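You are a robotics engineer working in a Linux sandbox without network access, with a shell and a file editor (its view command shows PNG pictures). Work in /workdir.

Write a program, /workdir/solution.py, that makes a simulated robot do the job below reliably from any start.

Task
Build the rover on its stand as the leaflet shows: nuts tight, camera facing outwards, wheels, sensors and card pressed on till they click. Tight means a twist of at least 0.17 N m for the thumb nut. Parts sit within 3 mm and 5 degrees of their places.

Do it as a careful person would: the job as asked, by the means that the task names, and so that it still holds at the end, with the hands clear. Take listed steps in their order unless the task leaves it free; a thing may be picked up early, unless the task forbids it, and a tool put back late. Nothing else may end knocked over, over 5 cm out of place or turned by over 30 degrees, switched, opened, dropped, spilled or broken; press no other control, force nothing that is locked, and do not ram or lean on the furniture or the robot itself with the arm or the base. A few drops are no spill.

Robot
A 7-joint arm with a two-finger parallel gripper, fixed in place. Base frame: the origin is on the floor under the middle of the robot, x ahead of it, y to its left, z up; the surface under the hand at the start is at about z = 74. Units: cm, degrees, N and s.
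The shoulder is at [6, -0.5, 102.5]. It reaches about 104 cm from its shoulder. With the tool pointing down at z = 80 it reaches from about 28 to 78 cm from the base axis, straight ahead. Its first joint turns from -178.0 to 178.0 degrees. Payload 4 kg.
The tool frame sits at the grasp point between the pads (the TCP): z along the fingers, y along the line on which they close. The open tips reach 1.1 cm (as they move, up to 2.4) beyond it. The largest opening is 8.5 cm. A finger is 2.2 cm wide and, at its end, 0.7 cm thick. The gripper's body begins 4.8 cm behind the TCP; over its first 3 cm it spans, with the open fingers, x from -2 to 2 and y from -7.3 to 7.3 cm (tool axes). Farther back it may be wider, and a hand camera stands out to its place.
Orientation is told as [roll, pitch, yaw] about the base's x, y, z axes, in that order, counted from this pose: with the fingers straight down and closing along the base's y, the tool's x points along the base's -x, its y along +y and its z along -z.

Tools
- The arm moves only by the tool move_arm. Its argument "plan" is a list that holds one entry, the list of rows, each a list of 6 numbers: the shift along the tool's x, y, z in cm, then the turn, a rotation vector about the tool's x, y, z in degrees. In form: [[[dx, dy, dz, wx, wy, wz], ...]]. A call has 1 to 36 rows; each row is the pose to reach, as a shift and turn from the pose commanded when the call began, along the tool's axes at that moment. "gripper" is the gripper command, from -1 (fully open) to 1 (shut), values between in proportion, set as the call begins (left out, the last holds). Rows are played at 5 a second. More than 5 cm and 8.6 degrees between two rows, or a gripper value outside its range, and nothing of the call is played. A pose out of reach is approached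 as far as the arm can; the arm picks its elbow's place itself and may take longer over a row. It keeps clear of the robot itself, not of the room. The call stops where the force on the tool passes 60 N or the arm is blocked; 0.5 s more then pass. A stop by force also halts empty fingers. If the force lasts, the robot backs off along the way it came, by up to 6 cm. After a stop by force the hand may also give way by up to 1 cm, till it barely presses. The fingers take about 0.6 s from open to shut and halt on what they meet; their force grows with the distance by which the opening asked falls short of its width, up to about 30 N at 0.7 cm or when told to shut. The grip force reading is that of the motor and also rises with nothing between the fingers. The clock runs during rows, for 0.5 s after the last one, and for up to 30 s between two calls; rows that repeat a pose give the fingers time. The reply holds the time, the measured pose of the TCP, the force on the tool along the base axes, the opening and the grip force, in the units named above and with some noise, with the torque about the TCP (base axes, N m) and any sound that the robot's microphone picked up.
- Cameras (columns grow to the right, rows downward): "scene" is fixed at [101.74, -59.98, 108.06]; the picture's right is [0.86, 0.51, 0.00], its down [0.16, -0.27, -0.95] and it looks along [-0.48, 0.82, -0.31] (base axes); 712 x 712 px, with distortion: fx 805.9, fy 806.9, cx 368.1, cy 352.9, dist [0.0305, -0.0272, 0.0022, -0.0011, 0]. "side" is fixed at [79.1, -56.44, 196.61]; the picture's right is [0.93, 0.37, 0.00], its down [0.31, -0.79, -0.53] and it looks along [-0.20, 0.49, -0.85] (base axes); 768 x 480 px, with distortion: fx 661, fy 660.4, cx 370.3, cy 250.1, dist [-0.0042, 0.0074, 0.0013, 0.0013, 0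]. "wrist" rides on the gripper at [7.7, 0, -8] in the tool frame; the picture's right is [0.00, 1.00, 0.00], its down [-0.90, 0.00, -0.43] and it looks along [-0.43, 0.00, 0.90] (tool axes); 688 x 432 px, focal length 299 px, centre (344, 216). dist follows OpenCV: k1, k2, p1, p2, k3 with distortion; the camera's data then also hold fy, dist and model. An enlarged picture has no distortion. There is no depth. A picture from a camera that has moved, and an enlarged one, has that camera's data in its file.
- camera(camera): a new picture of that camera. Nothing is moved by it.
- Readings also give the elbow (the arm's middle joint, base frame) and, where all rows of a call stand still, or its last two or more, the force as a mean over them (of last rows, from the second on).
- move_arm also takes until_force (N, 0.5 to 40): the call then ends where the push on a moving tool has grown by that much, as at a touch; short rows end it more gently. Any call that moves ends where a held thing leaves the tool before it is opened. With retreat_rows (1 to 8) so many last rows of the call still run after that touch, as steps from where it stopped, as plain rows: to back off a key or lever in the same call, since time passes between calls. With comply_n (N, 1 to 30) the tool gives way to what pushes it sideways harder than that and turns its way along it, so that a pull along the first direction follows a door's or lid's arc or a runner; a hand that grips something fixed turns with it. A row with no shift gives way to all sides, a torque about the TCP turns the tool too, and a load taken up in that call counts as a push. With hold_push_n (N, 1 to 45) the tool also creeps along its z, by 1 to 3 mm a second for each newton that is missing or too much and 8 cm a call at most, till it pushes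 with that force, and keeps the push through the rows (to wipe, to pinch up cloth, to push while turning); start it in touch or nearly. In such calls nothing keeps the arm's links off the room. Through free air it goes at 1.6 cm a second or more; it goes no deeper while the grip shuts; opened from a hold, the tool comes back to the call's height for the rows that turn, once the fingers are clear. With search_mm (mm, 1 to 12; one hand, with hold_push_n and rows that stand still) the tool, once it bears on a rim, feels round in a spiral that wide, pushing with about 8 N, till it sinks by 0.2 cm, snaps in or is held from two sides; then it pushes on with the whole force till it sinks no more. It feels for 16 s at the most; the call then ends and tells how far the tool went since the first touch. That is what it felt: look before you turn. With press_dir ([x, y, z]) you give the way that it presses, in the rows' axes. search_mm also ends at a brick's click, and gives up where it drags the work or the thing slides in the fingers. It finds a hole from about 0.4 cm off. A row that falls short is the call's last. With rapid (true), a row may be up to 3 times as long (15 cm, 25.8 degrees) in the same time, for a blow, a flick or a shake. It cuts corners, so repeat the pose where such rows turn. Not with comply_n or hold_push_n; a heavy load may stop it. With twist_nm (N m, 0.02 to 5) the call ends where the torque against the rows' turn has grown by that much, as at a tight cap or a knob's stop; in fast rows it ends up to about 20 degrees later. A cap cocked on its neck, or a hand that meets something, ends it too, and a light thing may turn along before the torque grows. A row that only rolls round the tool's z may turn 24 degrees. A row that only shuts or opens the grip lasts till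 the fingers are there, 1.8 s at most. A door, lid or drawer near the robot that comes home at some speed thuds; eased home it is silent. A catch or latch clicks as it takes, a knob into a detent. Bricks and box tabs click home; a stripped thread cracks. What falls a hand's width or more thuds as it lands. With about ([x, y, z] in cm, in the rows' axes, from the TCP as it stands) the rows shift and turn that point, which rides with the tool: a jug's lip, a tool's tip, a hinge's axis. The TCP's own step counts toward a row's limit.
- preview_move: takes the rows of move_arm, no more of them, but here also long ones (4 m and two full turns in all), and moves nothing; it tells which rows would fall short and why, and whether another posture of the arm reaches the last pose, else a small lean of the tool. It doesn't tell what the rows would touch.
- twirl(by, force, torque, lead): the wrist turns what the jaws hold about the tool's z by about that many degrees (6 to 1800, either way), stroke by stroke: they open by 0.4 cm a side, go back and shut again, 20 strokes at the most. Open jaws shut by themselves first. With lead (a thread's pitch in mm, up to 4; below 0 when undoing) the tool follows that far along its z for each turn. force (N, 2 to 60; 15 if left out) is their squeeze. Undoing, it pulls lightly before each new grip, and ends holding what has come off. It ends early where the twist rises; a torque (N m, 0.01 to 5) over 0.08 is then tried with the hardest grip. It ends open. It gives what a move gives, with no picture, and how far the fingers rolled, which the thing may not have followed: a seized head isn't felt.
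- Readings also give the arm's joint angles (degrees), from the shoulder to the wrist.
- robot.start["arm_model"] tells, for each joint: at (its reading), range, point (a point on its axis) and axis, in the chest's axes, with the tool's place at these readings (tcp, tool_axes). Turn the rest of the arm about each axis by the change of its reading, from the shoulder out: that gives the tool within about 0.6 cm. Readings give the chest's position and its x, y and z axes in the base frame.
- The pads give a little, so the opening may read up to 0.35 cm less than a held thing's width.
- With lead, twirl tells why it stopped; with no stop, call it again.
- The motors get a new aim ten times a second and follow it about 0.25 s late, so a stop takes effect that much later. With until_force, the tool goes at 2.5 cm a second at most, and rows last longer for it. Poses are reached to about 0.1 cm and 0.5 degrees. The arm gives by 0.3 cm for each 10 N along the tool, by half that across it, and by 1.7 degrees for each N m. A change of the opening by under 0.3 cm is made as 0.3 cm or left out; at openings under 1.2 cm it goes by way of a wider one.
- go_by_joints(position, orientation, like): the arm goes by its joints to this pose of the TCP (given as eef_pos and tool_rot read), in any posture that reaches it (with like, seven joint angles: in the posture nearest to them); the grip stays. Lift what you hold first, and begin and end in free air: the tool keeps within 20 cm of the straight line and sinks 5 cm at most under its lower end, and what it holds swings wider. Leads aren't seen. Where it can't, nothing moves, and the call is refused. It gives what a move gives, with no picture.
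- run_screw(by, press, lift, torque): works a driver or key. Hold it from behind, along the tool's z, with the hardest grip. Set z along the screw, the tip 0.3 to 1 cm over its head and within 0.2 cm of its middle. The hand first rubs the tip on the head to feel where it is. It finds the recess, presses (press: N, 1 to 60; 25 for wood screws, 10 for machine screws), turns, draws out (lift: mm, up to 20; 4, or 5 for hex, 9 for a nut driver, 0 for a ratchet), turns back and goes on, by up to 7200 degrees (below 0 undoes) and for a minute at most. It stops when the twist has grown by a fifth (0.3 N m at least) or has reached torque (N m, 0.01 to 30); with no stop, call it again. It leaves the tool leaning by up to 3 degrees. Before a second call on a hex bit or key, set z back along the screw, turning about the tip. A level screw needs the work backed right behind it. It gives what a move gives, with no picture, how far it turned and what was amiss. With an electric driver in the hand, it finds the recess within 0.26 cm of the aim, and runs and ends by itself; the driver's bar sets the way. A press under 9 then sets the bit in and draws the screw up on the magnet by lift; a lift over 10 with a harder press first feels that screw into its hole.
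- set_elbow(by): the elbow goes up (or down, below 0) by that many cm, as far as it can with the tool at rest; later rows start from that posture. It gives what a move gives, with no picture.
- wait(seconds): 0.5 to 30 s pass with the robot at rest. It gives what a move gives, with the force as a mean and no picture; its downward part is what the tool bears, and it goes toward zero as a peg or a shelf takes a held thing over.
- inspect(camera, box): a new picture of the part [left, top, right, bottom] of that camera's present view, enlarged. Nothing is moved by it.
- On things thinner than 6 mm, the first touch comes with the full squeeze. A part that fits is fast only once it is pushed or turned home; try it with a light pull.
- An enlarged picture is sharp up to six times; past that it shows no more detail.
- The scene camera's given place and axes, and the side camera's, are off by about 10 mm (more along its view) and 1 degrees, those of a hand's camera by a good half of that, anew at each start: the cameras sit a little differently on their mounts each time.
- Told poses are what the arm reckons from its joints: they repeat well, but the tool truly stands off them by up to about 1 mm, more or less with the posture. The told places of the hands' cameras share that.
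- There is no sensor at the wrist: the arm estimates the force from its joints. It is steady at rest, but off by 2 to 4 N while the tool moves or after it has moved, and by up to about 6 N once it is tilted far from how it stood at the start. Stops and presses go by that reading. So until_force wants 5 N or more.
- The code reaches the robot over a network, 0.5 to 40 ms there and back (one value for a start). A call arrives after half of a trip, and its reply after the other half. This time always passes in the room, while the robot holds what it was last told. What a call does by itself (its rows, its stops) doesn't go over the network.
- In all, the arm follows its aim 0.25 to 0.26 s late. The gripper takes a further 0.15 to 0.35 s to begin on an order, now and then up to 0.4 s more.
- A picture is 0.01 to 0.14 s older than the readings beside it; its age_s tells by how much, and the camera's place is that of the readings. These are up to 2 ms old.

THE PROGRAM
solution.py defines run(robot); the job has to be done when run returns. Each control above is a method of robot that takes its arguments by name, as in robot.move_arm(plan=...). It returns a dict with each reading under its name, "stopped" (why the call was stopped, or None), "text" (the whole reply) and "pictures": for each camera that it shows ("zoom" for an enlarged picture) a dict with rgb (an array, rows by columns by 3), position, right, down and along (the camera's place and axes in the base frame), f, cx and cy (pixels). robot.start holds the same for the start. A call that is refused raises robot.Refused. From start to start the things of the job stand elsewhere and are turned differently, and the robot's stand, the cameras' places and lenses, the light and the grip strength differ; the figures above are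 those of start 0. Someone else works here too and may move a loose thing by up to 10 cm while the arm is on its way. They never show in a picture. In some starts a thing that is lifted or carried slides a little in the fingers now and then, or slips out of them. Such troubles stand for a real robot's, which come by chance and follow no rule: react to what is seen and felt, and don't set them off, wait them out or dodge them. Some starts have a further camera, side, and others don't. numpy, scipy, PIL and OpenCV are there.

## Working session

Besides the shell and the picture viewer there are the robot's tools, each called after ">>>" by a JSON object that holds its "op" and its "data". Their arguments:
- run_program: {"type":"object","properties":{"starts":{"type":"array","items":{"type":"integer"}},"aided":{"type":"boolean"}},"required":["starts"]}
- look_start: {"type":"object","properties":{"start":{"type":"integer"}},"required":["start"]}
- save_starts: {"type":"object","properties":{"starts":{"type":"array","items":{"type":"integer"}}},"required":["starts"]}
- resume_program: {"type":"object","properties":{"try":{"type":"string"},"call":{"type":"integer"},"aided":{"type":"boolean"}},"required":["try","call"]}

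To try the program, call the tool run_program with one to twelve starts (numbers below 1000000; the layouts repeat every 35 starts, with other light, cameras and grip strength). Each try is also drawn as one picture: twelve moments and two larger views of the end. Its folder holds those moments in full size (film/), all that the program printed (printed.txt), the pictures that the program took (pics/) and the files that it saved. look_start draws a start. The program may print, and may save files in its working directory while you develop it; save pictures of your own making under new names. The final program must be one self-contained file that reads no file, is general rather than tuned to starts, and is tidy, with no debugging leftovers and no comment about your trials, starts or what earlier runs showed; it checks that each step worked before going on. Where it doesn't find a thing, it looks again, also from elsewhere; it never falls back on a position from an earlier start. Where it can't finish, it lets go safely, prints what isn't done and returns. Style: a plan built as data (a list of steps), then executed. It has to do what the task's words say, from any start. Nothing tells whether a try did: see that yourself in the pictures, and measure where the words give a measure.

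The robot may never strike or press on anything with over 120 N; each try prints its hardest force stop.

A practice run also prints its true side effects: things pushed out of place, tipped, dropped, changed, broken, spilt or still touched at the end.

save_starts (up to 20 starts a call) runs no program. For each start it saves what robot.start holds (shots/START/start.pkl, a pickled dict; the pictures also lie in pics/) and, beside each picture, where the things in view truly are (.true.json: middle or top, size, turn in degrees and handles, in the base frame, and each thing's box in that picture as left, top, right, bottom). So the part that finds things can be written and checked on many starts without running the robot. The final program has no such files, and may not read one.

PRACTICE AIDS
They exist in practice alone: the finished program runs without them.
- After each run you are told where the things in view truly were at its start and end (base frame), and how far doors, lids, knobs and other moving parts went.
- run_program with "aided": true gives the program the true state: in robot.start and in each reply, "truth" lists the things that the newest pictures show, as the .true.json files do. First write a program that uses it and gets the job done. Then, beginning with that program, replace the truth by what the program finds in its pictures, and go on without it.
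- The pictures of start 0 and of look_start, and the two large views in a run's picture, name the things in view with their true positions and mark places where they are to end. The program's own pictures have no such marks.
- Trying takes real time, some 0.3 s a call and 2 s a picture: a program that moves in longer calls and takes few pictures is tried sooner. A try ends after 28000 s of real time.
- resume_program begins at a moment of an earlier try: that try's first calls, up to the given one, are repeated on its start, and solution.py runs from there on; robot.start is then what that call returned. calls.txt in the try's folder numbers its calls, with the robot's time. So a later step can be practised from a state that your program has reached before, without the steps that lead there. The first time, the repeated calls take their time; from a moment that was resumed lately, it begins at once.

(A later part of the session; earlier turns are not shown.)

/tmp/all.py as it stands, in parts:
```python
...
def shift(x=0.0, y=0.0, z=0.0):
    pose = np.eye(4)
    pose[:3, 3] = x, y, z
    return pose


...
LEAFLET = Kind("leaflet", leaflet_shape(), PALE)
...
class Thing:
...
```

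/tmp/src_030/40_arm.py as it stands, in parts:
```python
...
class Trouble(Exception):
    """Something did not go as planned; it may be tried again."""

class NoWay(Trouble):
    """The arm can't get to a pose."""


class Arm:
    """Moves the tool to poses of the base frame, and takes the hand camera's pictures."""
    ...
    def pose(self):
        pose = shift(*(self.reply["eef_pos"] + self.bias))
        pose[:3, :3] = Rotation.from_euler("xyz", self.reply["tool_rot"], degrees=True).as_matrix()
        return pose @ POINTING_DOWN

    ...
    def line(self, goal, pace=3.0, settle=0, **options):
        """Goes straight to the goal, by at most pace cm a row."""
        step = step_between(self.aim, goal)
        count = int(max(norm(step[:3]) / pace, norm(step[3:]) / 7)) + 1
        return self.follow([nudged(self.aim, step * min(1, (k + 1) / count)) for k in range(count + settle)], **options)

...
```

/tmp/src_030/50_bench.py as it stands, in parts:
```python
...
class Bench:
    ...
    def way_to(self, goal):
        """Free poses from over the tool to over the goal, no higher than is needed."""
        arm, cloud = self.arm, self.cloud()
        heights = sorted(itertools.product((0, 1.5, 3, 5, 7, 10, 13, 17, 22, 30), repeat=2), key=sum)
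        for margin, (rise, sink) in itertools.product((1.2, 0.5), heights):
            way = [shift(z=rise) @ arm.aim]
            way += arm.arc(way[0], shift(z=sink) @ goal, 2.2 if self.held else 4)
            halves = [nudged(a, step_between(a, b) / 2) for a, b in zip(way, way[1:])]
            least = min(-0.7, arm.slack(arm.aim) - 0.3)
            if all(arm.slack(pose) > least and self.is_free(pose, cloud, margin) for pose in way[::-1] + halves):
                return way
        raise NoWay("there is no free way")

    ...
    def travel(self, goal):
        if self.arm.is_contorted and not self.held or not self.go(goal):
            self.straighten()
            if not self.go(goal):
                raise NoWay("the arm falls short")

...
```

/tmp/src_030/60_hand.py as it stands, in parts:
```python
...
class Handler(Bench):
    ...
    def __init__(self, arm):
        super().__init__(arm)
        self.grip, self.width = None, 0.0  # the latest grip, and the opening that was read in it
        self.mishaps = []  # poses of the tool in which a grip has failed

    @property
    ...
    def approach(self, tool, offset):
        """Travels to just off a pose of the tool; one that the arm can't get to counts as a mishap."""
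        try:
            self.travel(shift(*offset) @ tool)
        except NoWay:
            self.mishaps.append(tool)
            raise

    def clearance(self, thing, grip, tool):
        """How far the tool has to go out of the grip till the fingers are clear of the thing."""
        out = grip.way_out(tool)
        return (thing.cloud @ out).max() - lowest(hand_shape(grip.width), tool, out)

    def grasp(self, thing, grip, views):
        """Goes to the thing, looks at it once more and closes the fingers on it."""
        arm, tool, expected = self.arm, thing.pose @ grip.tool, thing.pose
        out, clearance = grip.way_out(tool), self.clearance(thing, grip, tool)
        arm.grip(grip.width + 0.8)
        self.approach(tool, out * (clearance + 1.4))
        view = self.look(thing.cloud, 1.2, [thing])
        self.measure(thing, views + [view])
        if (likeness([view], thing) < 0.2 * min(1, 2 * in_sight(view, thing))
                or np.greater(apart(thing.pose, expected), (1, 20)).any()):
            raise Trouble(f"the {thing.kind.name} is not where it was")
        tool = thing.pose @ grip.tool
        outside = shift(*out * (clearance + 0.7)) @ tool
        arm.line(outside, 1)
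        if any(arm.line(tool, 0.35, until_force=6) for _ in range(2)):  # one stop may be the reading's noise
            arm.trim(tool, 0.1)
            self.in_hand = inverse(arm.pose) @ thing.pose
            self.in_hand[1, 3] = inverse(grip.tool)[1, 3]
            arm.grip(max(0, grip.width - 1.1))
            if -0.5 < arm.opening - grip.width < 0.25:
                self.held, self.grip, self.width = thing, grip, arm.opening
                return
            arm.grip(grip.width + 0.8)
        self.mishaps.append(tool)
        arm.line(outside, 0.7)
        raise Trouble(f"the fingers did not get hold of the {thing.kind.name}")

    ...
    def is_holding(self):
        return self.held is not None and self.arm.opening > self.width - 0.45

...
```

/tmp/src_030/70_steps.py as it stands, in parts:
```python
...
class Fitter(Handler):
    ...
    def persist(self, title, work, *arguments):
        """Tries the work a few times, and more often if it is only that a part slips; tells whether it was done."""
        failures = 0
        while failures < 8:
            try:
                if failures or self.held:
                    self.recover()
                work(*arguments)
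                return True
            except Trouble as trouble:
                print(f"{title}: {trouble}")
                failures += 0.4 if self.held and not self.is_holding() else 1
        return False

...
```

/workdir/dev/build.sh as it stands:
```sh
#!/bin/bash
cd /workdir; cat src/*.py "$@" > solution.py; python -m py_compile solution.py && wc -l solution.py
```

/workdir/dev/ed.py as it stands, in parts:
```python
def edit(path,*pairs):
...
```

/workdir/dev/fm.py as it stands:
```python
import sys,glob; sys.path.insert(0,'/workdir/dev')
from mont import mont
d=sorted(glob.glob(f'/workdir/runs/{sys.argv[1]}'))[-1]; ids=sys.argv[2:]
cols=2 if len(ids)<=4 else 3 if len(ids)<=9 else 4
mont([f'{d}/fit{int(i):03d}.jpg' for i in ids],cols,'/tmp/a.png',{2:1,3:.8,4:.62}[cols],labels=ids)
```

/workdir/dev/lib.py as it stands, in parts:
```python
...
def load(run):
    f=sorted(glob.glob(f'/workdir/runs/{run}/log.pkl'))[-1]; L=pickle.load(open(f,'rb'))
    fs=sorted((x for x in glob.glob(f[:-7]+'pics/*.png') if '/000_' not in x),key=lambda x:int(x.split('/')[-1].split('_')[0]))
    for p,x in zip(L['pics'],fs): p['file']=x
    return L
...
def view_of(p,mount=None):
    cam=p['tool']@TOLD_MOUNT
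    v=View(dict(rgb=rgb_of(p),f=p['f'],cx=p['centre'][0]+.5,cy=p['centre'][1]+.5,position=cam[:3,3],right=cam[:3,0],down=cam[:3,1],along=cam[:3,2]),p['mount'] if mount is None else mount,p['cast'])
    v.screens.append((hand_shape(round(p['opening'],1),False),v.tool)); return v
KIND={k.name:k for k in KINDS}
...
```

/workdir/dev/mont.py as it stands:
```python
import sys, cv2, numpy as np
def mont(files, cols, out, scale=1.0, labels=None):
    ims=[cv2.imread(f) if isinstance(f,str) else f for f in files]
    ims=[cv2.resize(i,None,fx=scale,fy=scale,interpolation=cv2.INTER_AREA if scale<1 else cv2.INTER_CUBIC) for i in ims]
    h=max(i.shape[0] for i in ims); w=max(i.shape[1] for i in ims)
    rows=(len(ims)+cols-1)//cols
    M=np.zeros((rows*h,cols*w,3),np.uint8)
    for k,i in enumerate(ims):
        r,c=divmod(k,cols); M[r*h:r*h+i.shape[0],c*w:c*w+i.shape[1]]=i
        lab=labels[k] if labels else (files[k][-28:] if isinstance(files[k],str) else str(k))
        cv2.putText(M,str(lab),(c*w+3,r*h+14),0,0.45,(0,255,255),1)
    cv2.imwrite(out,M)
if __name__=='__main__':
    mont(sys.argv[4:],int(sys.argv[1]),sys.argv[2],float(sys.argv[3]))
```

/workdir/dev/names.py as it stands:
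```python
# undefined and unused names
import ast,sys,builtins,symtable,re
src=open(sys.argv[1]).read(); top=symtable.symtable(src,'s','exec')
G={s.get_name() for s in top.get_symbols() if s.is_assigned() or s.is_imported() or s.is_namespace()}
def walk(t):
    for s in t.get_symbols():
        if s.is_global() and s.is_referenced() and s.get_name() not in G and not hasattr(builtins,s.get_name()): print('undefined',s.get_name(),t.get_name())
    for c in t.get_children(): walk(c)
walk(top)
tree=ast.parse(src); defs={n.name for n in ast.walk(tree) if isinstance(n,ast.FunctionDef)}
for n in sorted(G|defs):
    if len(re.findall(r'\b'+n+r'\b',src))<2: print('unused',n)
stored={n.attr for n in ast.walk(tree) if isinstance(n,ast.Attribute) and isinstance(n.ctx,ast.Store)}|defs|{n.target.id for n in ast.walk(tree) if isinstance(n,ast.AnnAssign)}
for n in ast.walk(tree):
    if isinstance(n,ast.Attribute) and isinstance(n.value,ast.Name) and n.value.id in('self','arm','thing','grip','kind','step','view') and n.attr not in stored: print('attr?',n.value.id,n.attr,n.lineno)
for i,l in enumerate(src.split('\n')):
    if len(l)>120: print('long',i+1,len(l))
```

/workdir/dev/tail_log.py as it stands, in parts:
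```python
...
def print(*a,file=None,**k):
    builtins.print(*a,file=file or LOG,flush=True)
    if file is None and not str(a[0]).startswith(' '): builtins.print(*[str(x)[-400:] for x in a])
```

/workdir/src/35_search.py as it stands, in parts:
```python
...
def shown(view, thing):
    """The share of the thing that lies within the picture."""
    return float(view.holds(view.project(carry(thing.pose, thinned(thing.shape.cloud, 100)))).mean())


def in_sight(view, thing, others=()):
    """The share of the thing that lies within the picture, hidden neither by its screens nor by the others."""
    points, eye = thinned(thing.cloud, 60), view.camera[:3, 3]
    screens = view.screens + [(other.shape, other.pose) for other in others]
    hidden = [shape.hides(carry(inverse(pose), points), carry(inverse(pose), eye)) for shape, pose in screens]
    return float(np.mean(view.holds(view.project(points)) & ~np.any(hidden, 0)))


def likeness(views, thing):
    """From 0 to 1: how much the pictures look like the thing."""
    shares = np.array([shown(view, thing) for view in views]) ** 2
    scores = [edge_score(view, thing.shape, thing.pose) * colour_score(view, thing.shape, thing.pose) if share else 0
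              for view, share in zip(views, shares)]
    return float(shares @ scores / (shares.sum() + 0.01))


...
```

>>> {"op": "run_program", "data": {"starts": [148,149,150,151,152,153,154,155,156,157,159,164]}}

```text
start 148: the program ran to its end; ended at 1328 s after 762 calls; force stops 0; side effects: none; picture: runs/030_start148/film.png
truly, at the start (base frame, cm): rover chassis middle [28.0, 35.4, 77.2], turned -59.0 degrees; gear motor middle [51.2, 15.7, 75.1], turned -9.0 degrees; gear motor middle [48.5, 2.2, 75.1], turned -44.0 degrees; gear motor middle [44.6, 13.1, 75.1], turned -55.0 degrees; gear motor middle [56.1, 18.5, 75.1], turned -45.0 degrees; battery pack middle [9.5, 52.8, 75.1], turned -45.0 degrees; motor clamp middle [35.3, 61.1, 74.6], turned 159.0 degrees; deck spacer middle [51.8, 46.6, 74.9], turned 98.0 degrees; motor clamp middle [37.6, 48.7, 74.6], turned -124.0 degrees; deck spacer middle [74.7, 27.6, 74.9], turned -102.0 degrees; rover deck middle [19.3, 57.7, 74.8], turned 30.0 degrees; rover wheel middle [39.6, 19.5, 74.9], turned 51.0 degrees; rover wheel middle [53.8, -4.3, 74.9], turned -176.0 degrees; rover wheel middle [51.2, 31.7, 74.9], turned 22.0 degrees; rover wheel middle [67.6, 1.6, 74.9], turned -101.0 degrees; thumb nut middle [36.8, 8.6, 74.6], turned 33.0 degrees
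truly, at the end (base frame, cm): rover chassis middle [39.5, 29.5, 80.2], turned -45.0 degrees; gear motor middle [33.1, 28.5, 78.5], turned -178.0 degrees; gear motor middle [40.5, 35.8, 78.5], turned -140.0 degrees; gear motor middle [38.4, 23.2, 78.5], turned -173.0 degrees; gear motor middle [45.8, 30.5, 78.5], turned -130.0 degrees; battery pack middle [39.4, 29.5, 78.5], turned -45.0 degrees; motor clamp middle [43.1, 33.2, 79.8], turned -45.0 degrees; deck spacer middle [35.8, 25.9, 81.3], turned -173.0 degrees; motor clamp middle [35.8, 25.8, 79.8], turned 135.0 degrees; deck spacer middle [43.1, 33.2, 81.2], turned -58.0 degrees; rover deck middle [40.4, 30.6, 82.9], turned -45.0 degrees; rover wheel middle [38.6, 37.7, 78.5], turned -135.0 degrees; rover wheel middle [40.3, 21.3, 78.5], turned -135.0 degrees; rover wheel middle [47.7, 28.6, 78.5], turned 45.0 degrees; rover wheel middle [31.2, 30.4, 78.5], turned 45.0 degrees; thumb nut middle [35.8, 25.9, 83.2], turned 30.0 degrees
motor in its pocket: the motor is not where it was
ALL DONE real 2991 cpu 77 MB 265

start 149: the program ran to its end; ended at 1300 s after 715 calls; force stops 0; side effects: none; picture: runs/030_start149/film.png
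truly, at the start (base frame, cm): rover chassis middle [44.1, 46.2, 77.2], turned -49.0 degrees; gear motor middle [51.4, 10.4, 75.1], turned -24.0 degrees; gear motor middle [55.7, 4.1, 75.1], turned -42.0 degrees; gear motor middle [61.2, 16.5, 75.1], turned -42.0 degrees; gear motor middle [54.6, 15.1, 75.1], turned -31.0 degrees; battery pack middle [15.0, 43.6, 75.1], turned 134.0 degrees; motor clamp middle [46.8, 21.4, 74.6], turned -151.0 degrees; deck spacer middle [60.8, 39.8, 74.9], turned 122.0 degrees; motor clamp middle [57.0, 27.2, 74.6], turned 164.0 degrees; deck spacer middle [66.3, 42.4, 74.9], turned -154.0 degrees; rover deck middle [19.7, 58.8, 74.8], turned -133.0 degrees; rover wheel middle [69.5, 10.4, 74.9], turned -30.0 degrees; rover wheel middle [89.3, 3.8, 74.9], turned 89.0 degrees; rover wheel middle [65.7, 0.1, 74.9], turned -29.0 degrees; rover wheel middle [67.8, 23.2, 74.9], turned -81.0 degrees; thumb nut middle [29.7, 40.4, 74.6], turned 1.0 degrees
truly, at the end (base frame, cm): rover chassis middle [50.1, 33.1, 80.2], turned -45.0 degrees; gear motor middle [43.8, 32.1, 78.5], turned 49.0 degrees; gear motor middle [51.1, 39.4, 78.5], turned 96.0 degrees; gear motor middle [56.4, 34.1, 78.5], turned 82.0 degrees; gear motor middle [49.0, 26.8, 78.5], turned 42.0 degrees; battery pack middle [50.1, 33.1, 78.5], turned 135.0 degrees; motor clamp middle [53.8, 36.8, 79.8], turned 135.0 degrees; deck spacer middle [53.8, 36.7, 81.3], turned 124.0 degrees; motor clamp middle [46.4, 29.4, 79.8], turned 135.0 degrees; deck spacer middle [46.4, 29.4, 81.2], turned -171.0 degrees; rover deck middle [49.1, 32.1, 82.9], turned 135.0 degrees; rover wheel middle [41.9, 34.0, 78.5], turned 44.0 degrees; rover wheel middle [49.2, 41.3, 78.5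], turned -135.0 degrees; rover wheel middle [58.3, 32.2, 78.5], turned -136.0 degrees; rover wheel middle [50.9, 24.9, 78.5], turned -135.0 degrees; thumb nut middle [46.4, 29.4, 83.2], turned 152.0 degrees
ALL DONE real 3298 cpu 79 MB 270

start 150: the program ran to its end; ended at 1349 s after 759 calls; force stops 0; side effects: none; picture: runs/030_start150/film.png
truly, at the start (base frame, cm): rover chassis middle [34.9, 33.4, 77.2], turned -136.0 degrees; gear motor middle [55.3, 10.0, 75.1], turned -30.0 degrees; gear motor middle [59.1, 2.8, 75.1], turned -54.0 degrees; gear motor middle [59.1, 12.7, 75.1], turned -45.0 degrees; gear motor middle [63.9, 6.1, 75.1], turned -22.0 degrees; battery pack middle [40.5, 42.2, 75.1], turned 116.0 degrees; motor clamp middle [50.9, 59.8, 74.6], turned 106.0 degrees; deck spacer middle [71.7, 21.6, 74.9], turned -28.0 degrees; motor clamp middle [46.4, 48.5, 74.6], turned -31.0 degrees; deck spacer middle [52.5, 6.2, 74.9], turned 133.0 degrees; rover deck middle [20.1, 52.7, 74.8], turned -105.0 degrees; rover wheel middle [77.3, 5.5, 74.9], turned -71.0 degrees; rover wheel middle [72.0, -8.9, 74.9], turned 173.0 degrees; rover wheel middle [66.4, 34.2, 74.9], turned 15.0 degrees; rover wheel middle [65.7, 15.9, 74.9], turned 37.0 degrees; thumb nut middle [60.1, 26.7, 74.6], turned 61.0 degrees
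truly, at the end (base frame, cm): rover chassis middle [53.6, 29.5, 80.2], turned 135.0 degrees; gear motor middle [52.6, 23.2, 78.5], turned 40.0 degrees; gear motor middle [60.0, 30.5, 78.5], turned -2.0 degrees; gear motor middle [47.3, 28.6, 78.5], turned 46.0 degrees; gear motor middle [54.7, 35.9, 78.5], turned 3.0 degrees; battery pack middle [53.7, 29.5, 78.5], turned 135.0 degrees; motor clamp middle [57.3, 33.2, 79.8], turned -46.0 degrees; deck spacer middle [57.3, 33.2, 81.3], turned -44.0 degrees; motor clamp middle [50.0, 25.9, 79.8], turned -46.0 degrees; deck spacer middle [49.9, 25.8, 81.3], turned 142.0 degrees; rover deck middle [52.6, 28.5, 83.0], turned 135.0 degrees; rover wheel middle [45.4, 30.5, 78.5], turned 45.0 degrees; rover wheel middle [61.8, 28.6, 78.5], turned -136.0 degrees; rover wheel middle [52.8, 37.8, 78.5], turned 44.0 degrees; rover wheel middle [54.5, 21.3, 78.5], turned 45.0 degrees; thumb nut middle [49.9, 25.9, 83.2], turned 63.0 degrees
ALL DONE real 3258 cpu 88 MB 265

start 151: the program ran to its end; ended at 1422 s after 771 calls; force stops 0; side effects: none; picture: runs/030_start151/film.png
truly, at the start (base frame, cm): rover chassis middle [29.3, 36.5, 77.2], turned -40.0 degrees; gear motor middle [61.5, 11.3, 75.1], turned -40.0 degrees; gear motor middle [51.0, 4.9, 75.1], turned -9.0 degrees; gear motor middle [52.2, 12.1, 75.1], turned -45.0 degrees; gear motor middle [59.5, 5.3, 75.1], turned -51.0 degrees; battery pack middle [10.3, 44.8, 75.1], turned -44.0 degrees; motor clamp middle [45.6, 49.0, 74.6], turned 91.0 degrees; deck spacer middle [78.1, 3.6, 74.9], turned 4.0 degrees; motor clamp middle [35.7, 24.9, 74.6], turned -85.0 degrees; deck spacer middle [61.7, 25.7, 74.9], turned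 17.0 degrees; rover deck middle [30.8, 63.4, 74.8], turned 80.0 degrees; rover wheel middle [73.9, -3.1, 74.9], turned -162.0 degrees; rover wheel middle [71.1, -13.4, 74.9], turned 72.0 degrees; rover wheel middle [58.0, 36.2, 74.9], turned 130.0 degrees; rover wheel middle [53.0, 21.6, 74.9], turned 53.0 degrees; thumb nut middle [69.7, 31.5, 74.6], turned -16.0 degrees
truly, at the end (base frame, cm): rover chassis middle [46.5, 29.5, 80.2], turned -45.0 degrees; gear motor middle [52.9, 30.5, 78.5], turned 79.0 degrees; gear motor middle [40.2, 28.6, 78.5], turned 48.0 degrees; gear motor middle [45.5, 23.3, 78.5], turned 43.0 degrees; gear motor middle [47.6, 35.9, 78.5], turned 89.0 degrees; battery pack middle [46.5, 29.5, 78.5], turned -45.0 degrees; motor clamp middle [42.9, 25.9, 79.8], turned -45.0 degrees; deck spacer middle [50.2, 33.2, 81.3], turned 4.0 degrees; motor clamp middle [50.2, 33.2, 79.8], turned 135.0 degrees; deck spacer middle [42.9, 25.9, 81.2], turned 16.0 degrees; rover deck middle [45.5, 28.5, 82.9], turned 135.0 degrees; rover wheel middle [38.4, 30.5, 78.5], turned 45.0 degrees; rover wheel middle [45.7, 37.8, 78.5], turned -135.0 degrees; rover wheel middle [47.4, 21.4, 78.5], turned 45.0 degrees; rover wheel middle [54.7, 28.6, 78.5], turned 45.0 degrees; thumb nut middle [50.2, 33.2, 83.2], turned 124.0 degrees
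ALL DONE real 3424 cpu 79 MB 265

start 152: the program ran to its end; ended at 1308 s after 723 calls; force stops 0; side effects: none; picture: runs/030_start152/film.png
truly, at the start (base frame, cm): rover chassis middle [30.9, 30.9, 77.2], turned -54.0 degrees; gear motor middle [48.2, 12.1, 75.1], turned -62.0 degrees; gear motor middle [60.8, -3.6, 75.1], turned -57.0 degrees; gear motor middle [62.4, 16.4, 75.1], turned -31.0 degrees; gear motor middle [57.9, 12.4, 75.1], turned -68.0 degrees; battery pack middle [16.2, 37.3, 75.1], turned -41.0 degrees; motor clamp middle [49.8, 40.3, 74.6], turned 133.0 degrees; deck spacer middle [81.3, 30.1, 74.9], turned 45.0 degrees; motor clamp middle [41.3, 56.4, 74.6], turned 154.0 degrees; deck spacer middle [59.0, 27.8, 74.9], turned 22.0 degrees; rover deck middle [23.0, 51.9, 74.8], turned -156.0 degrees; rover wheel middle [71.9, -7.2, 74.9], turned -35.0 degrees; rover wheel middle [81.4, -16.0, 74.9], turned 19.0 degrees; rover wheel middle [67.6, 4.9, 74.9], turned -171.0 degrees; rover wheel middle [87.9, 12.7, 74.9], turned 99.0 degrees; thumb nut middle [40.2, 10.4, 74.6], turned -37.0 degrees
truly, at the end (base frame, cm): rover chassis middle [50.1, 26.0, 80.2], turned -45.0 degrees; gear motor middle [49.0, 19.7, 78.5], turned -172.0 degrees; gear motor middle [51.1, 32.3, 78.5], turned -140.0 degrees; gear motor middle [56.4, 27.0, 78.5], turned -129.0 degrees; gear motor middle [43.7, 25.1, 78.5], turned -178.0 degrees; battery pack middle [50.1, 26.0, 78.5], turned -45.0 degrees; motor clamp middle [53.8, 29.7, 79.8], turned 134.0 degrees; deck spacer middle [46.4, 22.3, 81.3], turned 105.0 degrees; motor clamp middle [46.4, 22.4, 79.8], turned 134.0 degrees; deck spacer middle [53.7, 29.7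, 81.2], turned -99.0 degrees; rover deck middle [49.1, 25.1, 83.0], turned 135.0 degrees; rover wheel middle [58.3, 25.1, 78.5], turned -136.0 degrees; rover wheel middle [49.3, 34.2, 78.5], turned -135.0 degrees; rover wheel middle [50.9, 17.8, 78.5], turned -134.0 degrees; rover wheel middle [41.9, 27.0, 78.5], turned -135.0 degrees; thumb nut middle [53.8, 29.7, 83.2], turned -81.0 degrees
ALL DONE real 3377 cpu 82 MB 275

start 153: the program ran to its end; ended at 1335 s after 756 calls; force stops 0; side effects: none; picture: runs/030_start153/film.png
truly, at the start (base frame, cm): rover chassis middle [31.4, 32.0, 77.2], turned 41.0 degrees; gear motor middle [43.6, 9.5, 75.1], turned -25.0 degrees; gear motor middle [51.1, -2.8, 75.1], turned -66.0 degrees; gear motor middle [53.2, 17.3, 75.1], turned -54.0 degrees; gear motor middle [54.6, 2.7, 75.1], turned -44.0 degrees; battery pack middle [10.2, 36.2, 75.1], turned 124.0 degrees; motor clamp middle [43.1, 53.1, 74.6], turned -89.0 degrees; deck spacer middle [46.1, 31.0, 74.9], turned -93.0 degrees; motor clamp middle [57.4, 35.9, 74.6], turned 120.0 degrees; deck spacer middle [34.0, 16.0, 74.9], turned 73.0 degrees; rover deck middle [21.6, 48.9, 74.8], turned -64.0 degrees; rover wheel middle [66.9, -9.1, 74.9], turned 15.0 degrees; rover wheel middle [63.3, -18.0, 74.9], turned -124.0 degrees; rover wheel middle [83.7, -15.7, 74.9], turned 113.0 degrees; rover wheel middle [89.7, -1.4, 74.9], turned -160.0 degrees; thumb nut middle [60.4, 18.7, 74.6], turned -33.0 degrees
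truly, at the end (base frame, cm): rover chassis middle [46.5, 22.5, 80.2], turned -45.0 degrees; gear motor middle [47.6, 28.8, 78.5], turned 92.0 degrees; gear motor middle [40.2, 21.5, 78.5], turned 55.0 degrees; gear motor middle [52.9, 23.5, 78.5], turned 84.0 degrees; gear motor middle [45.5, 16.1, 78.5], turned 43.0 degrees; battery pack middle [46.5, 22.4, 78.5], turned 135.0 degrees; motor clamp middle [50.3, 26.2, 79.8], turned 135.0 degrees; deck spacer middle [50.3, 26.1, 81.3], turned -20.0 degrees; motor clamp middle [42.9, 18.8, 79.8], turned -45.0 degrees; deck spacer middle [42.9, 18.8, 81.2], turned 42.0 degrees; rover deck middle [47.6, 23.4, 83.0], turned -45.0 degrees; rover wheel middle [47.4, 14.2, 78.5], turned 45.0 degrees; rover wheel middle [38.3, 23.4, 78.5], turned 45.0 degrees; rover wheel middle [45.7, 30.7, 78.5], turned -135.0 degrees; rover wheel middle [54.8, 21.6, 78.5], turned -134.0 degrees; thumb nut middle [42.9, 18.8, 83.2], turned 132.0 degrees
room: the spacer is not where it was
thumb nut tight on its post: the arm did not arrive: stopped in row 11: the held thing left the tool; the commanded pose is now the measured one
ALL DONE real 2975 cpu 94 MB 276

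start 154: the program ran to its end; ended at 1276 s after 727 calls; force stops 0; side effects: none; picture: runs/030_start154/film.png
truly, at the start (base frame, cm): rover chassis middle [32.5, 45.8, 77.2], turned -116.0 degrees; gear motor middle [44.4, 12.2, 75.1], turned -39.0 degrees; gear motor middle [49.8, 7.1, 75.1], turned -57.0 degrees; gear motor middle [53.0, 20.8, 75.1], turned -22.0 degrees; gear motor middle [50.8, 14.3, 75.1], turned -31.0 degrees; battery pack middle [16.4, 40.5, 75.1], turned 139.0 degrees; motor clamp middle [37.3, 65.0, 74.6], turned 27.0 degrees; deck spacer middle [60.3, 26.8, 74.9], turned -74.0 degrees; motor clamp middle [51.4, 48.6, 74.6], turned 177.0 degrees; deck spacer middle [66.5, -6.3, 74.9], turned -147.0 degrees; rover deck middle [20.3, 68.8, 74.8], turned -82.0 degrees; rover wheel middle [61.8, 36.5, 74.9], turned -68.0 degrees; rover wheel middle [78.4, 6.1, 74.9], turned -102.0 degrees; rover wheel middle [61.1, 4.6, 74.9], turned -170.0 degrees; rover wheel middle [75.1, -5.8, 74.9], turned 153.0 degrees; thumb nut middle [37.2, 18.1, 74.6], turned -100.0 degrees
truly, at the end (base frame, cm): rover chassis middle [43.0, 33.1, 80.2], turned -45.0 degrees; gear motor middle [44.0, 39.5, 78.5], turned 90.0 degrees; gear motor middle [42.0, 26.8, 78.5], turned 43.0 degrees; gear motor middle [49.3, 34.1, 78.5], turned 80.0 degrees; gear motor middle [36.7, 32.1, 78.5], turned 53.0 degrees; battery pack middle [43.0, 33.1, 78.5], turned 135.0 degrees; motor clamp middle [39.3, 29.5, 79.8], turned 135.0 degrees; deck spacer middle [46.7, 36.8, 81.3], turned -60.0 degrees; motor clamp middle [46.7, 36.8, 79.8], turned 134.0 degrees; deck spacer middle [39.3, 29.4, 81.2], turned -101.0 degrees; rover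 deck middle [44.0, 34.1, 83.0], turned -45.0 degrees; rover wheel middle [42.2, 41.4, 78.5], turned 45.0 degrees; rover wheel middle [34.8, 34.0, 78.5], turned 45.0 degrees; rover wheel middle [51.2, 32.2, 78.5], turned -135.0 degrees; rover wheel middle [43.9, 24.9, 78.5], turned 45.0 degrees; thumb nut middle [39.3, 29.4, 83.2], turned 95.0 degrees
ALL DONE real 3023 cpu 70 MB 275

start 155: the program ran to its end; ended at 657 s after 456 calls; force stops 0; side effects: none; picture: runs/030_start155/film.png
truly, at the start (base frame, cm): rover chassis middle [41.2, 42.6, 77.2], turned -142.0 degrees; gear motor middle [53.1, 15.9, 75.1], turned -44.0 degrees; gear motor middle [59.8, 10.8, 75.1], turned -29.0 degrees; gear motor middle [66.2, 26.6, 75.1], turned -19.0 degrees; gear motor middle [61.9, 18.6, 75.1], turned -49.0 degrees; battery pack middle [42.9, 74.1, 75.1], turned 109.0 degrees; motor clamp middle [72.0, 45.9, 74.6], turned 95.0 degrees; deck spacer middle [90.2, 11.5, 74.9], turned -123.0 degrees; motor clamp middle [47.4, 59.0, 74.6], turned -116.0 degrees; deck spacer middle [52.2, 45.7, 74.9], turned -16.0 degrees; rover deck middle [24.5, 56.3, 74.8], turned 148.0 degrees; rover wheel middle [64.7, 36.8, 74.9], turned -104.0 degrees; rover wheel middle [75.9, 4.4, 74.9], turned 138.0 degrees; rover wheel middle [92.3, 29.7, 74.9], turned 74.0 degrees; rover wheel middle [71.9, 17.4, 74.9], turned -147.0 degrees; thumb nut middle [77.5, 40.2, 74.6], turned -84.0 degrees
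truly, at the end (base frame, cm): rover chassis middle [53.6, 36.6, 80.2], turned 135.0 degrees; gear motor middle [52.6, 30.4, 78.5], turned -37.0 degrees; gear motor middle [54.6, 43.0, 78.5], turned 129.0 degrees; gear motor middle [47.2, 35.7, 78.5], turned 122.0 degrees; gear motor middle [60.0, 37.7, 78.5], turned -43.0 degrees; battery pack middle [53.6, 36.7, 78.5], turned 135.0 degrees; motor clamp middle [50.0, 33.0, 79.8], turned -45.0 degrees; deck spacer middle [57.3, 40.3, 81.3], turned -3.0 degrees; motor clamp middle [57.3, 40.3, 79.8], turned 135.0 degrees; deck spacer middle [50.0, 33.0, 81.3], turned -21.0 degrees; rover deck middle [52.6, 35.6, 83.0], turned 135.0 degrees; rover wheel middle [38.7, 57.3, 74.9], turned -17.0 degrees; rover wheel middle [75.9, 4.4, 74.9], turned 138.0 degrees; rover wheel middle [92.3, 29.7, 74.9], turned 74.0 degrees; rover wheel middle [71.9, 17.4, 74.9], turned -147.0 degrees; thumb nut middle [77.5, 40.2, 74.6], turned -84.0 degrees
room: the spacer is not where it was
thumb nut tight on its post: the thumb nut is not where it was
thumb nut tight on its post: the thumb nut is not where it was
thumb nut tight on its post: the thumb nut is not where it was
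thumb nut tight on its post: the thumb nut is not where it was
thumb nut tight on its post: the thumb nut is not where it was
thumb nut tight on its post: the thumb nut is not where it was
thumb nut tight on its post: the thumb nut is not where it was
thumb nut tight on its post: the thumb nut is not where it was
FAILED real 1092 cpu 74 MB 276

start 156: the program ran to its end; ended at 1241 s after 696 calls; force stops 0; side effects: none; picture: runs/030_start156/film.png
truly, at the start (base frame, cm): rover chassis middle [23.4, 35.7, 77.2], turned 134.0 degrees; gear motor middle [40.8, 9.7, 75.1], turned -71.0 degrees; gear motor middle [48.8, -0.6, 75.1], turned -7.0 degrees; gear motor middle [44.3, 17.6, 75.1], turned -21.0 degrees; gear motor middle [53.3, 14.0, 75.1], turned -54.0 degrees; battery pack middle [7.2, 39.0, 75.1], turned -47.0 degrees; motor clamp middle [28.9, 23.6, 74.6], turned 73.0 degrees; deck spacer middle [67.3, -6.5, 74.9], turned -15.0 degrees; motor clamp middle [31.1, 49.5, 74.6], turned 27.0 degrees; deck spacer middle [36.2, 29.3, 74.9], turned -95.0 degrees; rover deck middle [12.8, 52.3, 74.8], turned 13.0 degrees; rover wheel middle [56.9, 19.6, 74.9], turned -53.0 degrees; rover wheel middle [82.9, -5.1, 74.9], turned 38.0 degrees; rover wheel middle [73.1, 19.4, 74.9], turned 85.0 degrees; rover wheel middle [58.1, -7.1, 74.9], turned 34.0 degrees; thumb nut middle [42.6, 39.8, 74.6], turned 0.0 degrees
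truly, at the end (base frame, cm): rover chassis middle [43.0, 26.0, 80.2], turned 135.0 degrees; gear motor middle [42.0, 19.7, 78.5], turned 41.0 degrees; gear motor middle [49.3, 27.1, 78.5], turned 8.0 degrees; gear motor middle [44.0, 32.3, 78.5], turned 17.0 degrees; gear motor middle [36.7, 25.0, 78.5], turned 48.0 degrees; battery pack middle [43.0, 26.1, 78.5], turned -45.0 degrees; motor clamp middle [46.7, 29.7, 79.8], turned -45.0 degrees; deck spacer middle [46.7, 29.7, 81.3], turned 26.0 degrees; motor clamp middle [39.4, 22.3, 79.8], turned -45.0 degrees; deck spacer middle [39.4, 22.3, 81.2], turned -45.0 degrees; rover deck middle [44.0, 27.0, 83.0], turned -44.0 degrees; rover wheel middle [43.9, 17.8, 78.5], turned -135.0 degrees; rover wheel middle [42.1, 34.2, 78.5], turned -134.0 degrees; rover wheel middle [34.8, 26.9, 78.5], turned -135.0 degrees; rover wheel middle [51.2, 25.2, 78.5], turned 45.0 degrees; thumb nut middle [39.4, 22.3, 83.2], turned -154.0 degrees
battery in its bay: the battery is not where it was
ALL DONE real 2961 cpu 83 MB 260

start 157: the program ran to its end; ended at 1306 s after 740 calls; force stops 0; side effects: none; picture: runs/030_start157/film.png
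truly, at the start (base frame, cm): rover chassis middle [26.6, 40.9, 77.2], turned -45.0 degrees; gear motor middle [41.8, 9.0, 75.1], turned -31.0 degrees; gear motor middle [51.4, 16.7, 75.1], turned -68.0 degrees; gear motor middle [45.0, 14.7, 75.1], turned -37.0 degrees; gear motor middle [45.1, 0.9, 75.1], turned -55.0 degrees; battery pack middle [27.6, 21.7, 75.1], turned 43.0 degrees; motor clamp middle [44.4, 44.7, 74.6], turned -154.0 degrees; deck spacer middle [51.7, -4.8, 74.9], turned 62.0 degrees; motor clamp middle [27.2, 28.8, 74.6], turned -135.0 degrees; deck spacer middle [62.6, 28.5, 74.9], turned 36.0 degrees; rover deck middle [18.1, 59.2, 74.8], turned -76.0 degrees; rover wheel middle [77.6, 14.2, 74.9], turned -82.0 degrees; rover wheel middle [72.5, -11.9, 74.9], turned 21.0 degrees; rover wheel middle [68.8, 24.3, 74.9], turned -8.0 degrees; rover wheel middle [60.0, -2.0, 74.9], turned -130.0 degrees; thumb nut middle [32.4, 16.7, 74.6], turned 34.0 degrees
truly, at the end (base frame, cm): rover chassis middle [39.5, 29.5, 80.2], turned -45.0 degrees; gear motor middle [33.2, 28.5, 78.5], turned 48.0 degrees; gear motor middle [45.8, 30.6, 78.5], turned 2.0 degrees; gear motor middle [38.5, 23.2, 78.5], turned 38.0 degrees; gear motor middle [40.5, 35.9, 78.5], turned 9.0 degrees; battery pack middle [39.5, 29.5, 78.5], turned -45.0 degrees; motor clamp middle [35.8, 25.9, 79.8], turned 135.0 degrees; deck spacer middle [43.1, 33.2, 81.3], turned 119.0 degrees; motor clamp middle [43.2, 33.2, 79.8], turned -45.0 degrees; deck spacer middle [35.8, 25.9, 81.2], turned 81.0 degrees; rover deck middle [40.5, 30.5, 83.0], turned -45.0 degrees; rover wheel middle [47.7, 28.7, 78.5], turned -135.0 degrees; rover wheel middle [38.6, 37.8, 78.5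], turned -135.0 degrees; rover wheel middle [40.4, 21.3, 78.5], turned 45.0 degrees; rover wheel middle [31.3, 30.4, 78.5], turned 45.0 degrees; thumb nut middle [35.8, 25.9, 83.2], turned -137.0 degrees
ALL DONE real 2939 cpu 82 MB 275

start 159: the program ran to its end; ended at 1414 s after 783 calls; force stops 0; side effects: none; picture: runs/030_start159/film.png
truly, at the start (base frame, cm): rover chassis middle [29.6, 43.6, 77.2], turned -48.0 degrees; gear motor middle [62.8, 16.8, 75.1], turned -35.0 degrees; gear motor middle [56.1, 23.0, 75.1], turned -22.0 degrees; gear motor middle [43.7, 22.7, 75.1], turned -75.0 degrees; gear motor middle [53.0, 11.1, 75.1], turned -54.0 degrees; battery pack middle [35.5, 28.7, 75.1], turned 53.0 degrees; motor clamp middle [42.7, 57.5, 74.6], turned 110.0 degrees; deck spacer middle [45.7, 15.0, 74.9], turned 144.0 degrees; motor clamp middle [55.7, 46.3, 74.6], turned 153.0 degrees; deck spacer middle [69.5, 9.0, 74.9], turned 57.0 degrees; rover deck middle [18.2, 58.9, 74.8], turned -13.0 degrees; rover wheel middle [77.1, -8.2, 74.9], turned -115.0 degrees; rover wheel middle [82.2, 26.5, 74.9], turned -125.0 degrees; rover wheel middle [72.1, 1.0, 74.9], turned 25.0 degrees; rover wheel middle [79.7, 8.1, 74.9], turned 139.0 degrees; thumb nut middle [40.9, 39.2, 74.6], turned 155.0 degrees
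truly, at the end (base frame, cm): rover chassis middle [46.5, 36.6, 80.2], turned -45.0 degrees; gear motor middle [47.5, 42.9, 78.5], turned -138.0 degrees; gear motor middle [40.2, 35.6, 78.5], turned -97.0 degrees; gear motor middle [45.6, 30.3, 78.5], turned -88.0 degrees; gear motor middle [52.8, 37.6, 78.5], turned -130.0 degrees; battery pack middle [46.5, 36.6, 78.5], turned 135.0 degrees; motor clamp middle [42.9, 32.9, 79.8], turned -44.0 degrees; deck spacer middle [42.9, 32.9, 81.3], turned 158.0 degrees; motor clamp middle [50.2, 40.3, 79.8], turned 135.0 degrees; deck spacer middle [50.2, 40.3, 81.2], turned 99.0 degrees; rover deck middle [47.5, 37.6, 82.9], turned -44.0 degrees; rover wheel middle [45.7, 44.9, 78.5], turned 44.0 degrees; rover wheel middle [47.5, 28.4, 78.5], turned -134.0 degrees; rover wheel middle [38.4, 37.5, 78.5], turned -135.0 degrees; rover wheel middle [54.7, 35.7, 78.5], turned 45.0 degrees; thumb nut middle [50.2, 40.3, 83.2], turned 157.0 degrees
ALL DONE real 3231 cpu 94 MB 276

start 164: the program ran to its end; ended at 1441 s after 813 calls; force stops 0; side effects: none; picture: runs/030_start164/film.png
truly, at the start (base frame, cm): rover chassis middle [26.8, 43.9, 77.2], turned -50.0 degrees; gear motor middle [44.5, 19.8, 75.1], turned -43.0 degrees; gear motor middle [54.9, 9.8, 75.1], turned -75.0 degrees; gear motor middle [59.8, 25.5, 75.1], turned -70.0 degrees; gear motor middle [54.0, 19.2, 75.1], turned -28.0 degrees; battery pack middle [7.3, 57.5, 75.1], turned 107.0 degrees; motor clamp middle [42.3, 58.8, 74.6], turned 33.0 degrees; deck spacer middle [28.7, 30.5, 74.9], turned 30.0 degrees; motor clamp middle [52.4, 54.9, 74.6], turned -8.0 degrees; deck spacer middle [57.1, 43.7, 74.9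], turned 79.0 degrees; rover deck middle [24.6, 67.7, 74.8], turned 143.0 degrees; rover wheel middle [65.4, 18.0, 74.9], turned -35.0 degrees; rover wheel middle [69.2, 4.6, 74.9], turned -90.0 degrees; rover wheel middle [44.1, 31.7, 74.9], turned -91.0 degrees; rover wheel middle [81.3, 10.2, 74.9], turned 38.0 degrees; thumb nut middle [47.9, 13.7, 74.6], turned -163.0 degrees
truly, at the end (base frame, cm): rover chassis middle [43.0, 40.2, 80.2], turned -45.0 degrees; gear motor middle [42.0, 33.8, 78.5], turned -97.0 degrees; gear motor middle [44.0, 46.5, 78.5], turned -138.0 degrees; gear motor middle [36.7, 39.1, 78.5], turned -102.0 degrees; gear motor middle [49.3, 41.2, 78.5], turned -129.0 degrees; battery pack middle [43.0, 40.2, 78.5], turned 135.0 degrees; motor clamp middle [39.3, 36.5, 79.8], turned -45.0 degrees; deck spacer middle [39.3, 36.5, 81.3], turned -1.0 degrees; motor clamp middle [46.7, 43.8, 79.8], turned 135.0 degrees; deck spacer middle [46.7, 43.8, 81.2], turned 96.0 degrees; rover deck middle [42.0, 39.2, 83.0], turned 135.0 degrees; rover wheel middle [34.8, 41.0, 78.5], turned 45.0 degrees; rover wheel middle [51.2, 39.3, 78.5], turned -135.0 degrees; rover wheel middle [43.9, 31.9, 78.5], turned -135.0 degrees; rover wheel middle [42.1, 48.4, 78.5], turned -135.0 degrees; thumb nut middle [39.4, 36.5, 83.2], turned -171.0 degrees
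motor in its pocket: the arm did not arrive: stopped in row 13: the held thing left the tool; the commanded pose is now the measured one
motor in its pocket: the arm did not arrive: stopped in row 3: the held thing left the tool; the commanded pose is now the measured one
clamp over its post: the arm did not arrive: stopped in row 3: the held thing left the tool; the commanded pose is now the measured one
ALL DONE real 3238 cpu 99 MB 262
```

```bash
cd /workdir; sed -n '/== 11 /,$p' runs/030_start155/log.txt | cut -c1-120 | head -22
```

```text
 == 11 thumb nut tight on its post 569.7
  [203] examine thumb nut p109 0.72 [ 0.01  0.02 -0.    0.   -0.   -0.  ]
  [206] grasp thumb nut p110 0.37 [-0. -0. -0.  0. -0. -0.]
thumb nut tight on its post: the thumb nut is not where it was
   recover 579.8
   seek [] t 579.8 cpu 0.0 p 110
  [210] examine thumb nut p112 0.72 [ 0.01  0.01 -0.   -0.    0.    0.  ]
  [213] grasp thumb nut p113 0.35 [-0.  0. -0.  0. -0.  0.]
thumb nut tight on its post: the thumb nut is not where it was
   recover 590.1
   seek [] t 590.1 cpu 0.0 p 113
  [217] examine thumb nut p115 0.72 [ 0.01  0.01 -0.    0.    0.    0.  ]
  [220] grasp thumb nut p116 0.34 [-0. -0. -0.  0. -0.  0.]
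thumb nut tight on its post: the thumb nut is not where it was
   recover 600.2
   seek [] t 600.2 cpu 0.0 p 116
  [224] examine thumb nut p118 0.71 [ 0.01  0.01 -0.   -0.    0.   -0.  ]
  [227] grasp thumb nut p119 0.34 [-0.  0. -0.  0. -0.  0.]
thumb nut tight on its post: the thumb nut is not where it was
   recover 610.2
   seek [] t 610.2 cpu 0.0 p 119
  [231] examine thumb nut p121 0.72 [ 0.01  0.02 -0.   -0.   -0.   -0.  ]
```

```bash
cd /workdir && python dev/fm.py 030_start155 203 206
```

```text
(no output)
```

View /tmp/a.png

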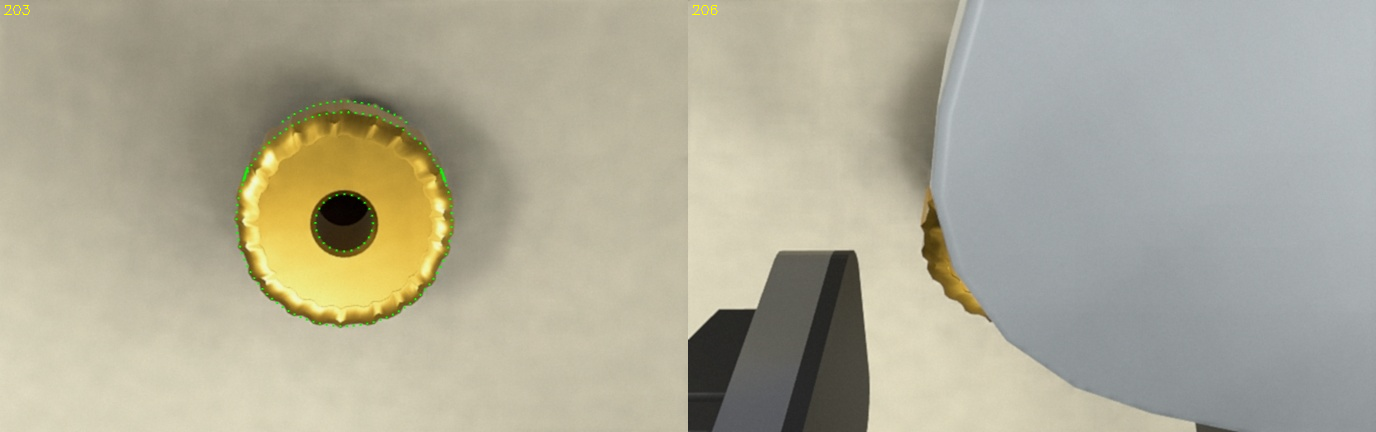

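```bash
cd /workdir/dev; cat > e1.py <<'E'
from ed import edit
edit('/workdir/src/40_arm.py',('''class NoWay(Trouble):
    """The arm can't get to a pose."""


''',''))
edit('/workdir/src/50_bench.py',('raise NoWay("there is no free way")','raise Trouble("there is no free way")'),('raise NoWay("the arm falls short")','raise Trouble("the arm falls short")'))
edit('/workdir/src/60_hand.py',
("""        self.mishaps = []  # poses of the tool in which a grip has failed
""","""        self.attempt = arm.pose  # the tool's pose for the latest gripping or placing
        self.mishaps = []  # those of them that have failed
"""),
(('''        """Travels to just off a pose of the tool;''',"    def clearance("),'''        """Travels to just off a pose of the tool."""
        self.attempt = tool
        self.travel(shift(*offset) @ tool)

'''),
("< 0.2 * min(1, 2 * in_sight(view, thing))","< np.interp(in_sight(view, thing), (0.25, 0.55), (0, 0.2))"),
("        self.mishaps.append(tool)\n        arm.line(outside, 0.7)","        arm.line(outside, 0.7)"))
edit('/workdir/src/70_steps.py',
('''        """Tries the work a few times, and more often if it is only that a part slips; tells whether it was done."""''',
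'''        """Tries the work a few times in different ways, and more often if a part slips; tells whether it was done."""'''),
("""                failures += 0.4 if self.held and not self.is_holding() else 1
""","""                if self.held and not self.is_holding():
                    failures += 0.4
                else:
                    failures += 1
                    self.mishaps.append(self.attempt)
"""))
E
python e1.py; grep -n NoWay ../src/*.py; cat > l12.py <<'E'
from lib import *
KIND['leaflet']=LEAFLET; n=0; R=[]
for d in sorted(glob.glob('/workdir/runs/02[89]*')+glob.glob('/workdir/runs/03*')):
    run=d.split('/')[-1]
    L=load(run); seen=set()
    for i,f in enumerate(L['fits']):
        if f['who']=='grasp' and tuple(f['pics']) not in seen:
            seen.add(tuple(f['pics'])); v=view_of(L['pics'][f['pics'][-1]])
            v.screens+=[(KIND[m].shape,p) for m,p in f['things'] if shown(v,Thing(KIND[m],p))]
            t=Thing(KIND[f['kind']],f['after']); a,s=in_sight(v,t),likeness([v],t); n+=1
            if a<.55 or s<.3: print(run[-3:],i,f['kind'][:3],round(a,2),round(s,2),end=' | ')
print(n)
E
OMP_NUM_THREADS=1 python l12.py; cd ..; for w in check_grasp verify examine; do echo $w; grep -H "\] $w" runs/029*/log.txt runs/030*/log.txt | sed -E 's/runs.0.._start([0-9]+).log.txt: +\[([0-9]+)\] \w+ (.*) p[0-9]+ ([0-9.]+) .*/\4 \1 \2 \3/' | sort -n | head -12 | tr '\n' '|'; echo; done
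```

```text
126 4 spa 1.0 0.01 | 127 9 mot 1.0 0.0 | 132 320 cam 0.95 0.04 | 132 336 cam 0.32 0.12 | 137 34 bat 1.0 0.0 | 138 88 mot 1.0 0.0 | 139 252 thu 1.0 0.0 | 139 355 whe 1.0 0.27 | 139 364 whe 1.0 0.28 | 142 37 bat 1.0 0.0 | 145 20 bat 1.0 0.0 | 148 108 mot 1.0 0.0 | 153 3 spa 1.0 0.01 | 155 4 spa 1.0 0.0 | 155 206 thu 0.15 0.0 | 155 213 thu 0.17 0.0 | 155 220 thu 0.02 0.0 | 155 227 thu 0.13 0.0 | 155 234 thu 0.12 0.0 | 155 241 thu 0.12 0.0 | 155 248 thu 0.03 0.0 | 155 255 thu 0.15 0.0 | 156 40 bat 1.0 0.02 | 886
check_grasp
0.16 139 190 clamp|0.23 139 191 clamp|0.41 139 170 clamp|0.46 140 111 clamp|0.47 137 52 motor|0.47 142 205 wheel|0.47 164 131 motor|0.48 140 38 chassis|0.48 140 75 motor|0.48 144 80 motor|0.48 145 15 chassis|0.48 145 82 clamp|
verify
0.38 142 207 wheel|0.38 153 263 card|0.41 144 107 motor|0.41 145 60 motor|0.41 156 238 card|0.42 139 311 card|0.43 148 247 card|0.44 138 210 card|0.44 154 224 card|0.44 157 279 card|0.44 159 253 card|0.44 167 85 motor|
examine
0.41 144 243 wheel|0.43 144 124 clamp|0.44 144 136 clamp|0.46 144 173 thumb nut|0.47 140 34 chassis|0.49 140 71 motor|0.51 144 76 motor|0.53 139 98 motor|0.53 148 40 chassis|0.54 139 166 clamp|0.54 140 187 lidar|0.54 141 22 chassis|
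```

```bash
cd /workdir && bash dev/build.sh && wc solution.py && awk 'length>120' solution.py | wc -l && cp solution.py /tmp/all.py && python dev/names.py /tmp/all.py; python -c "import ast;ast.parse(open('solution.py').read())"; ls
```

```text
1963 solution.py
 1963 11831 98927 solution.py
0
unused run
__pycache__
dev
pics
runs
shots
solution.py
src
start0
```

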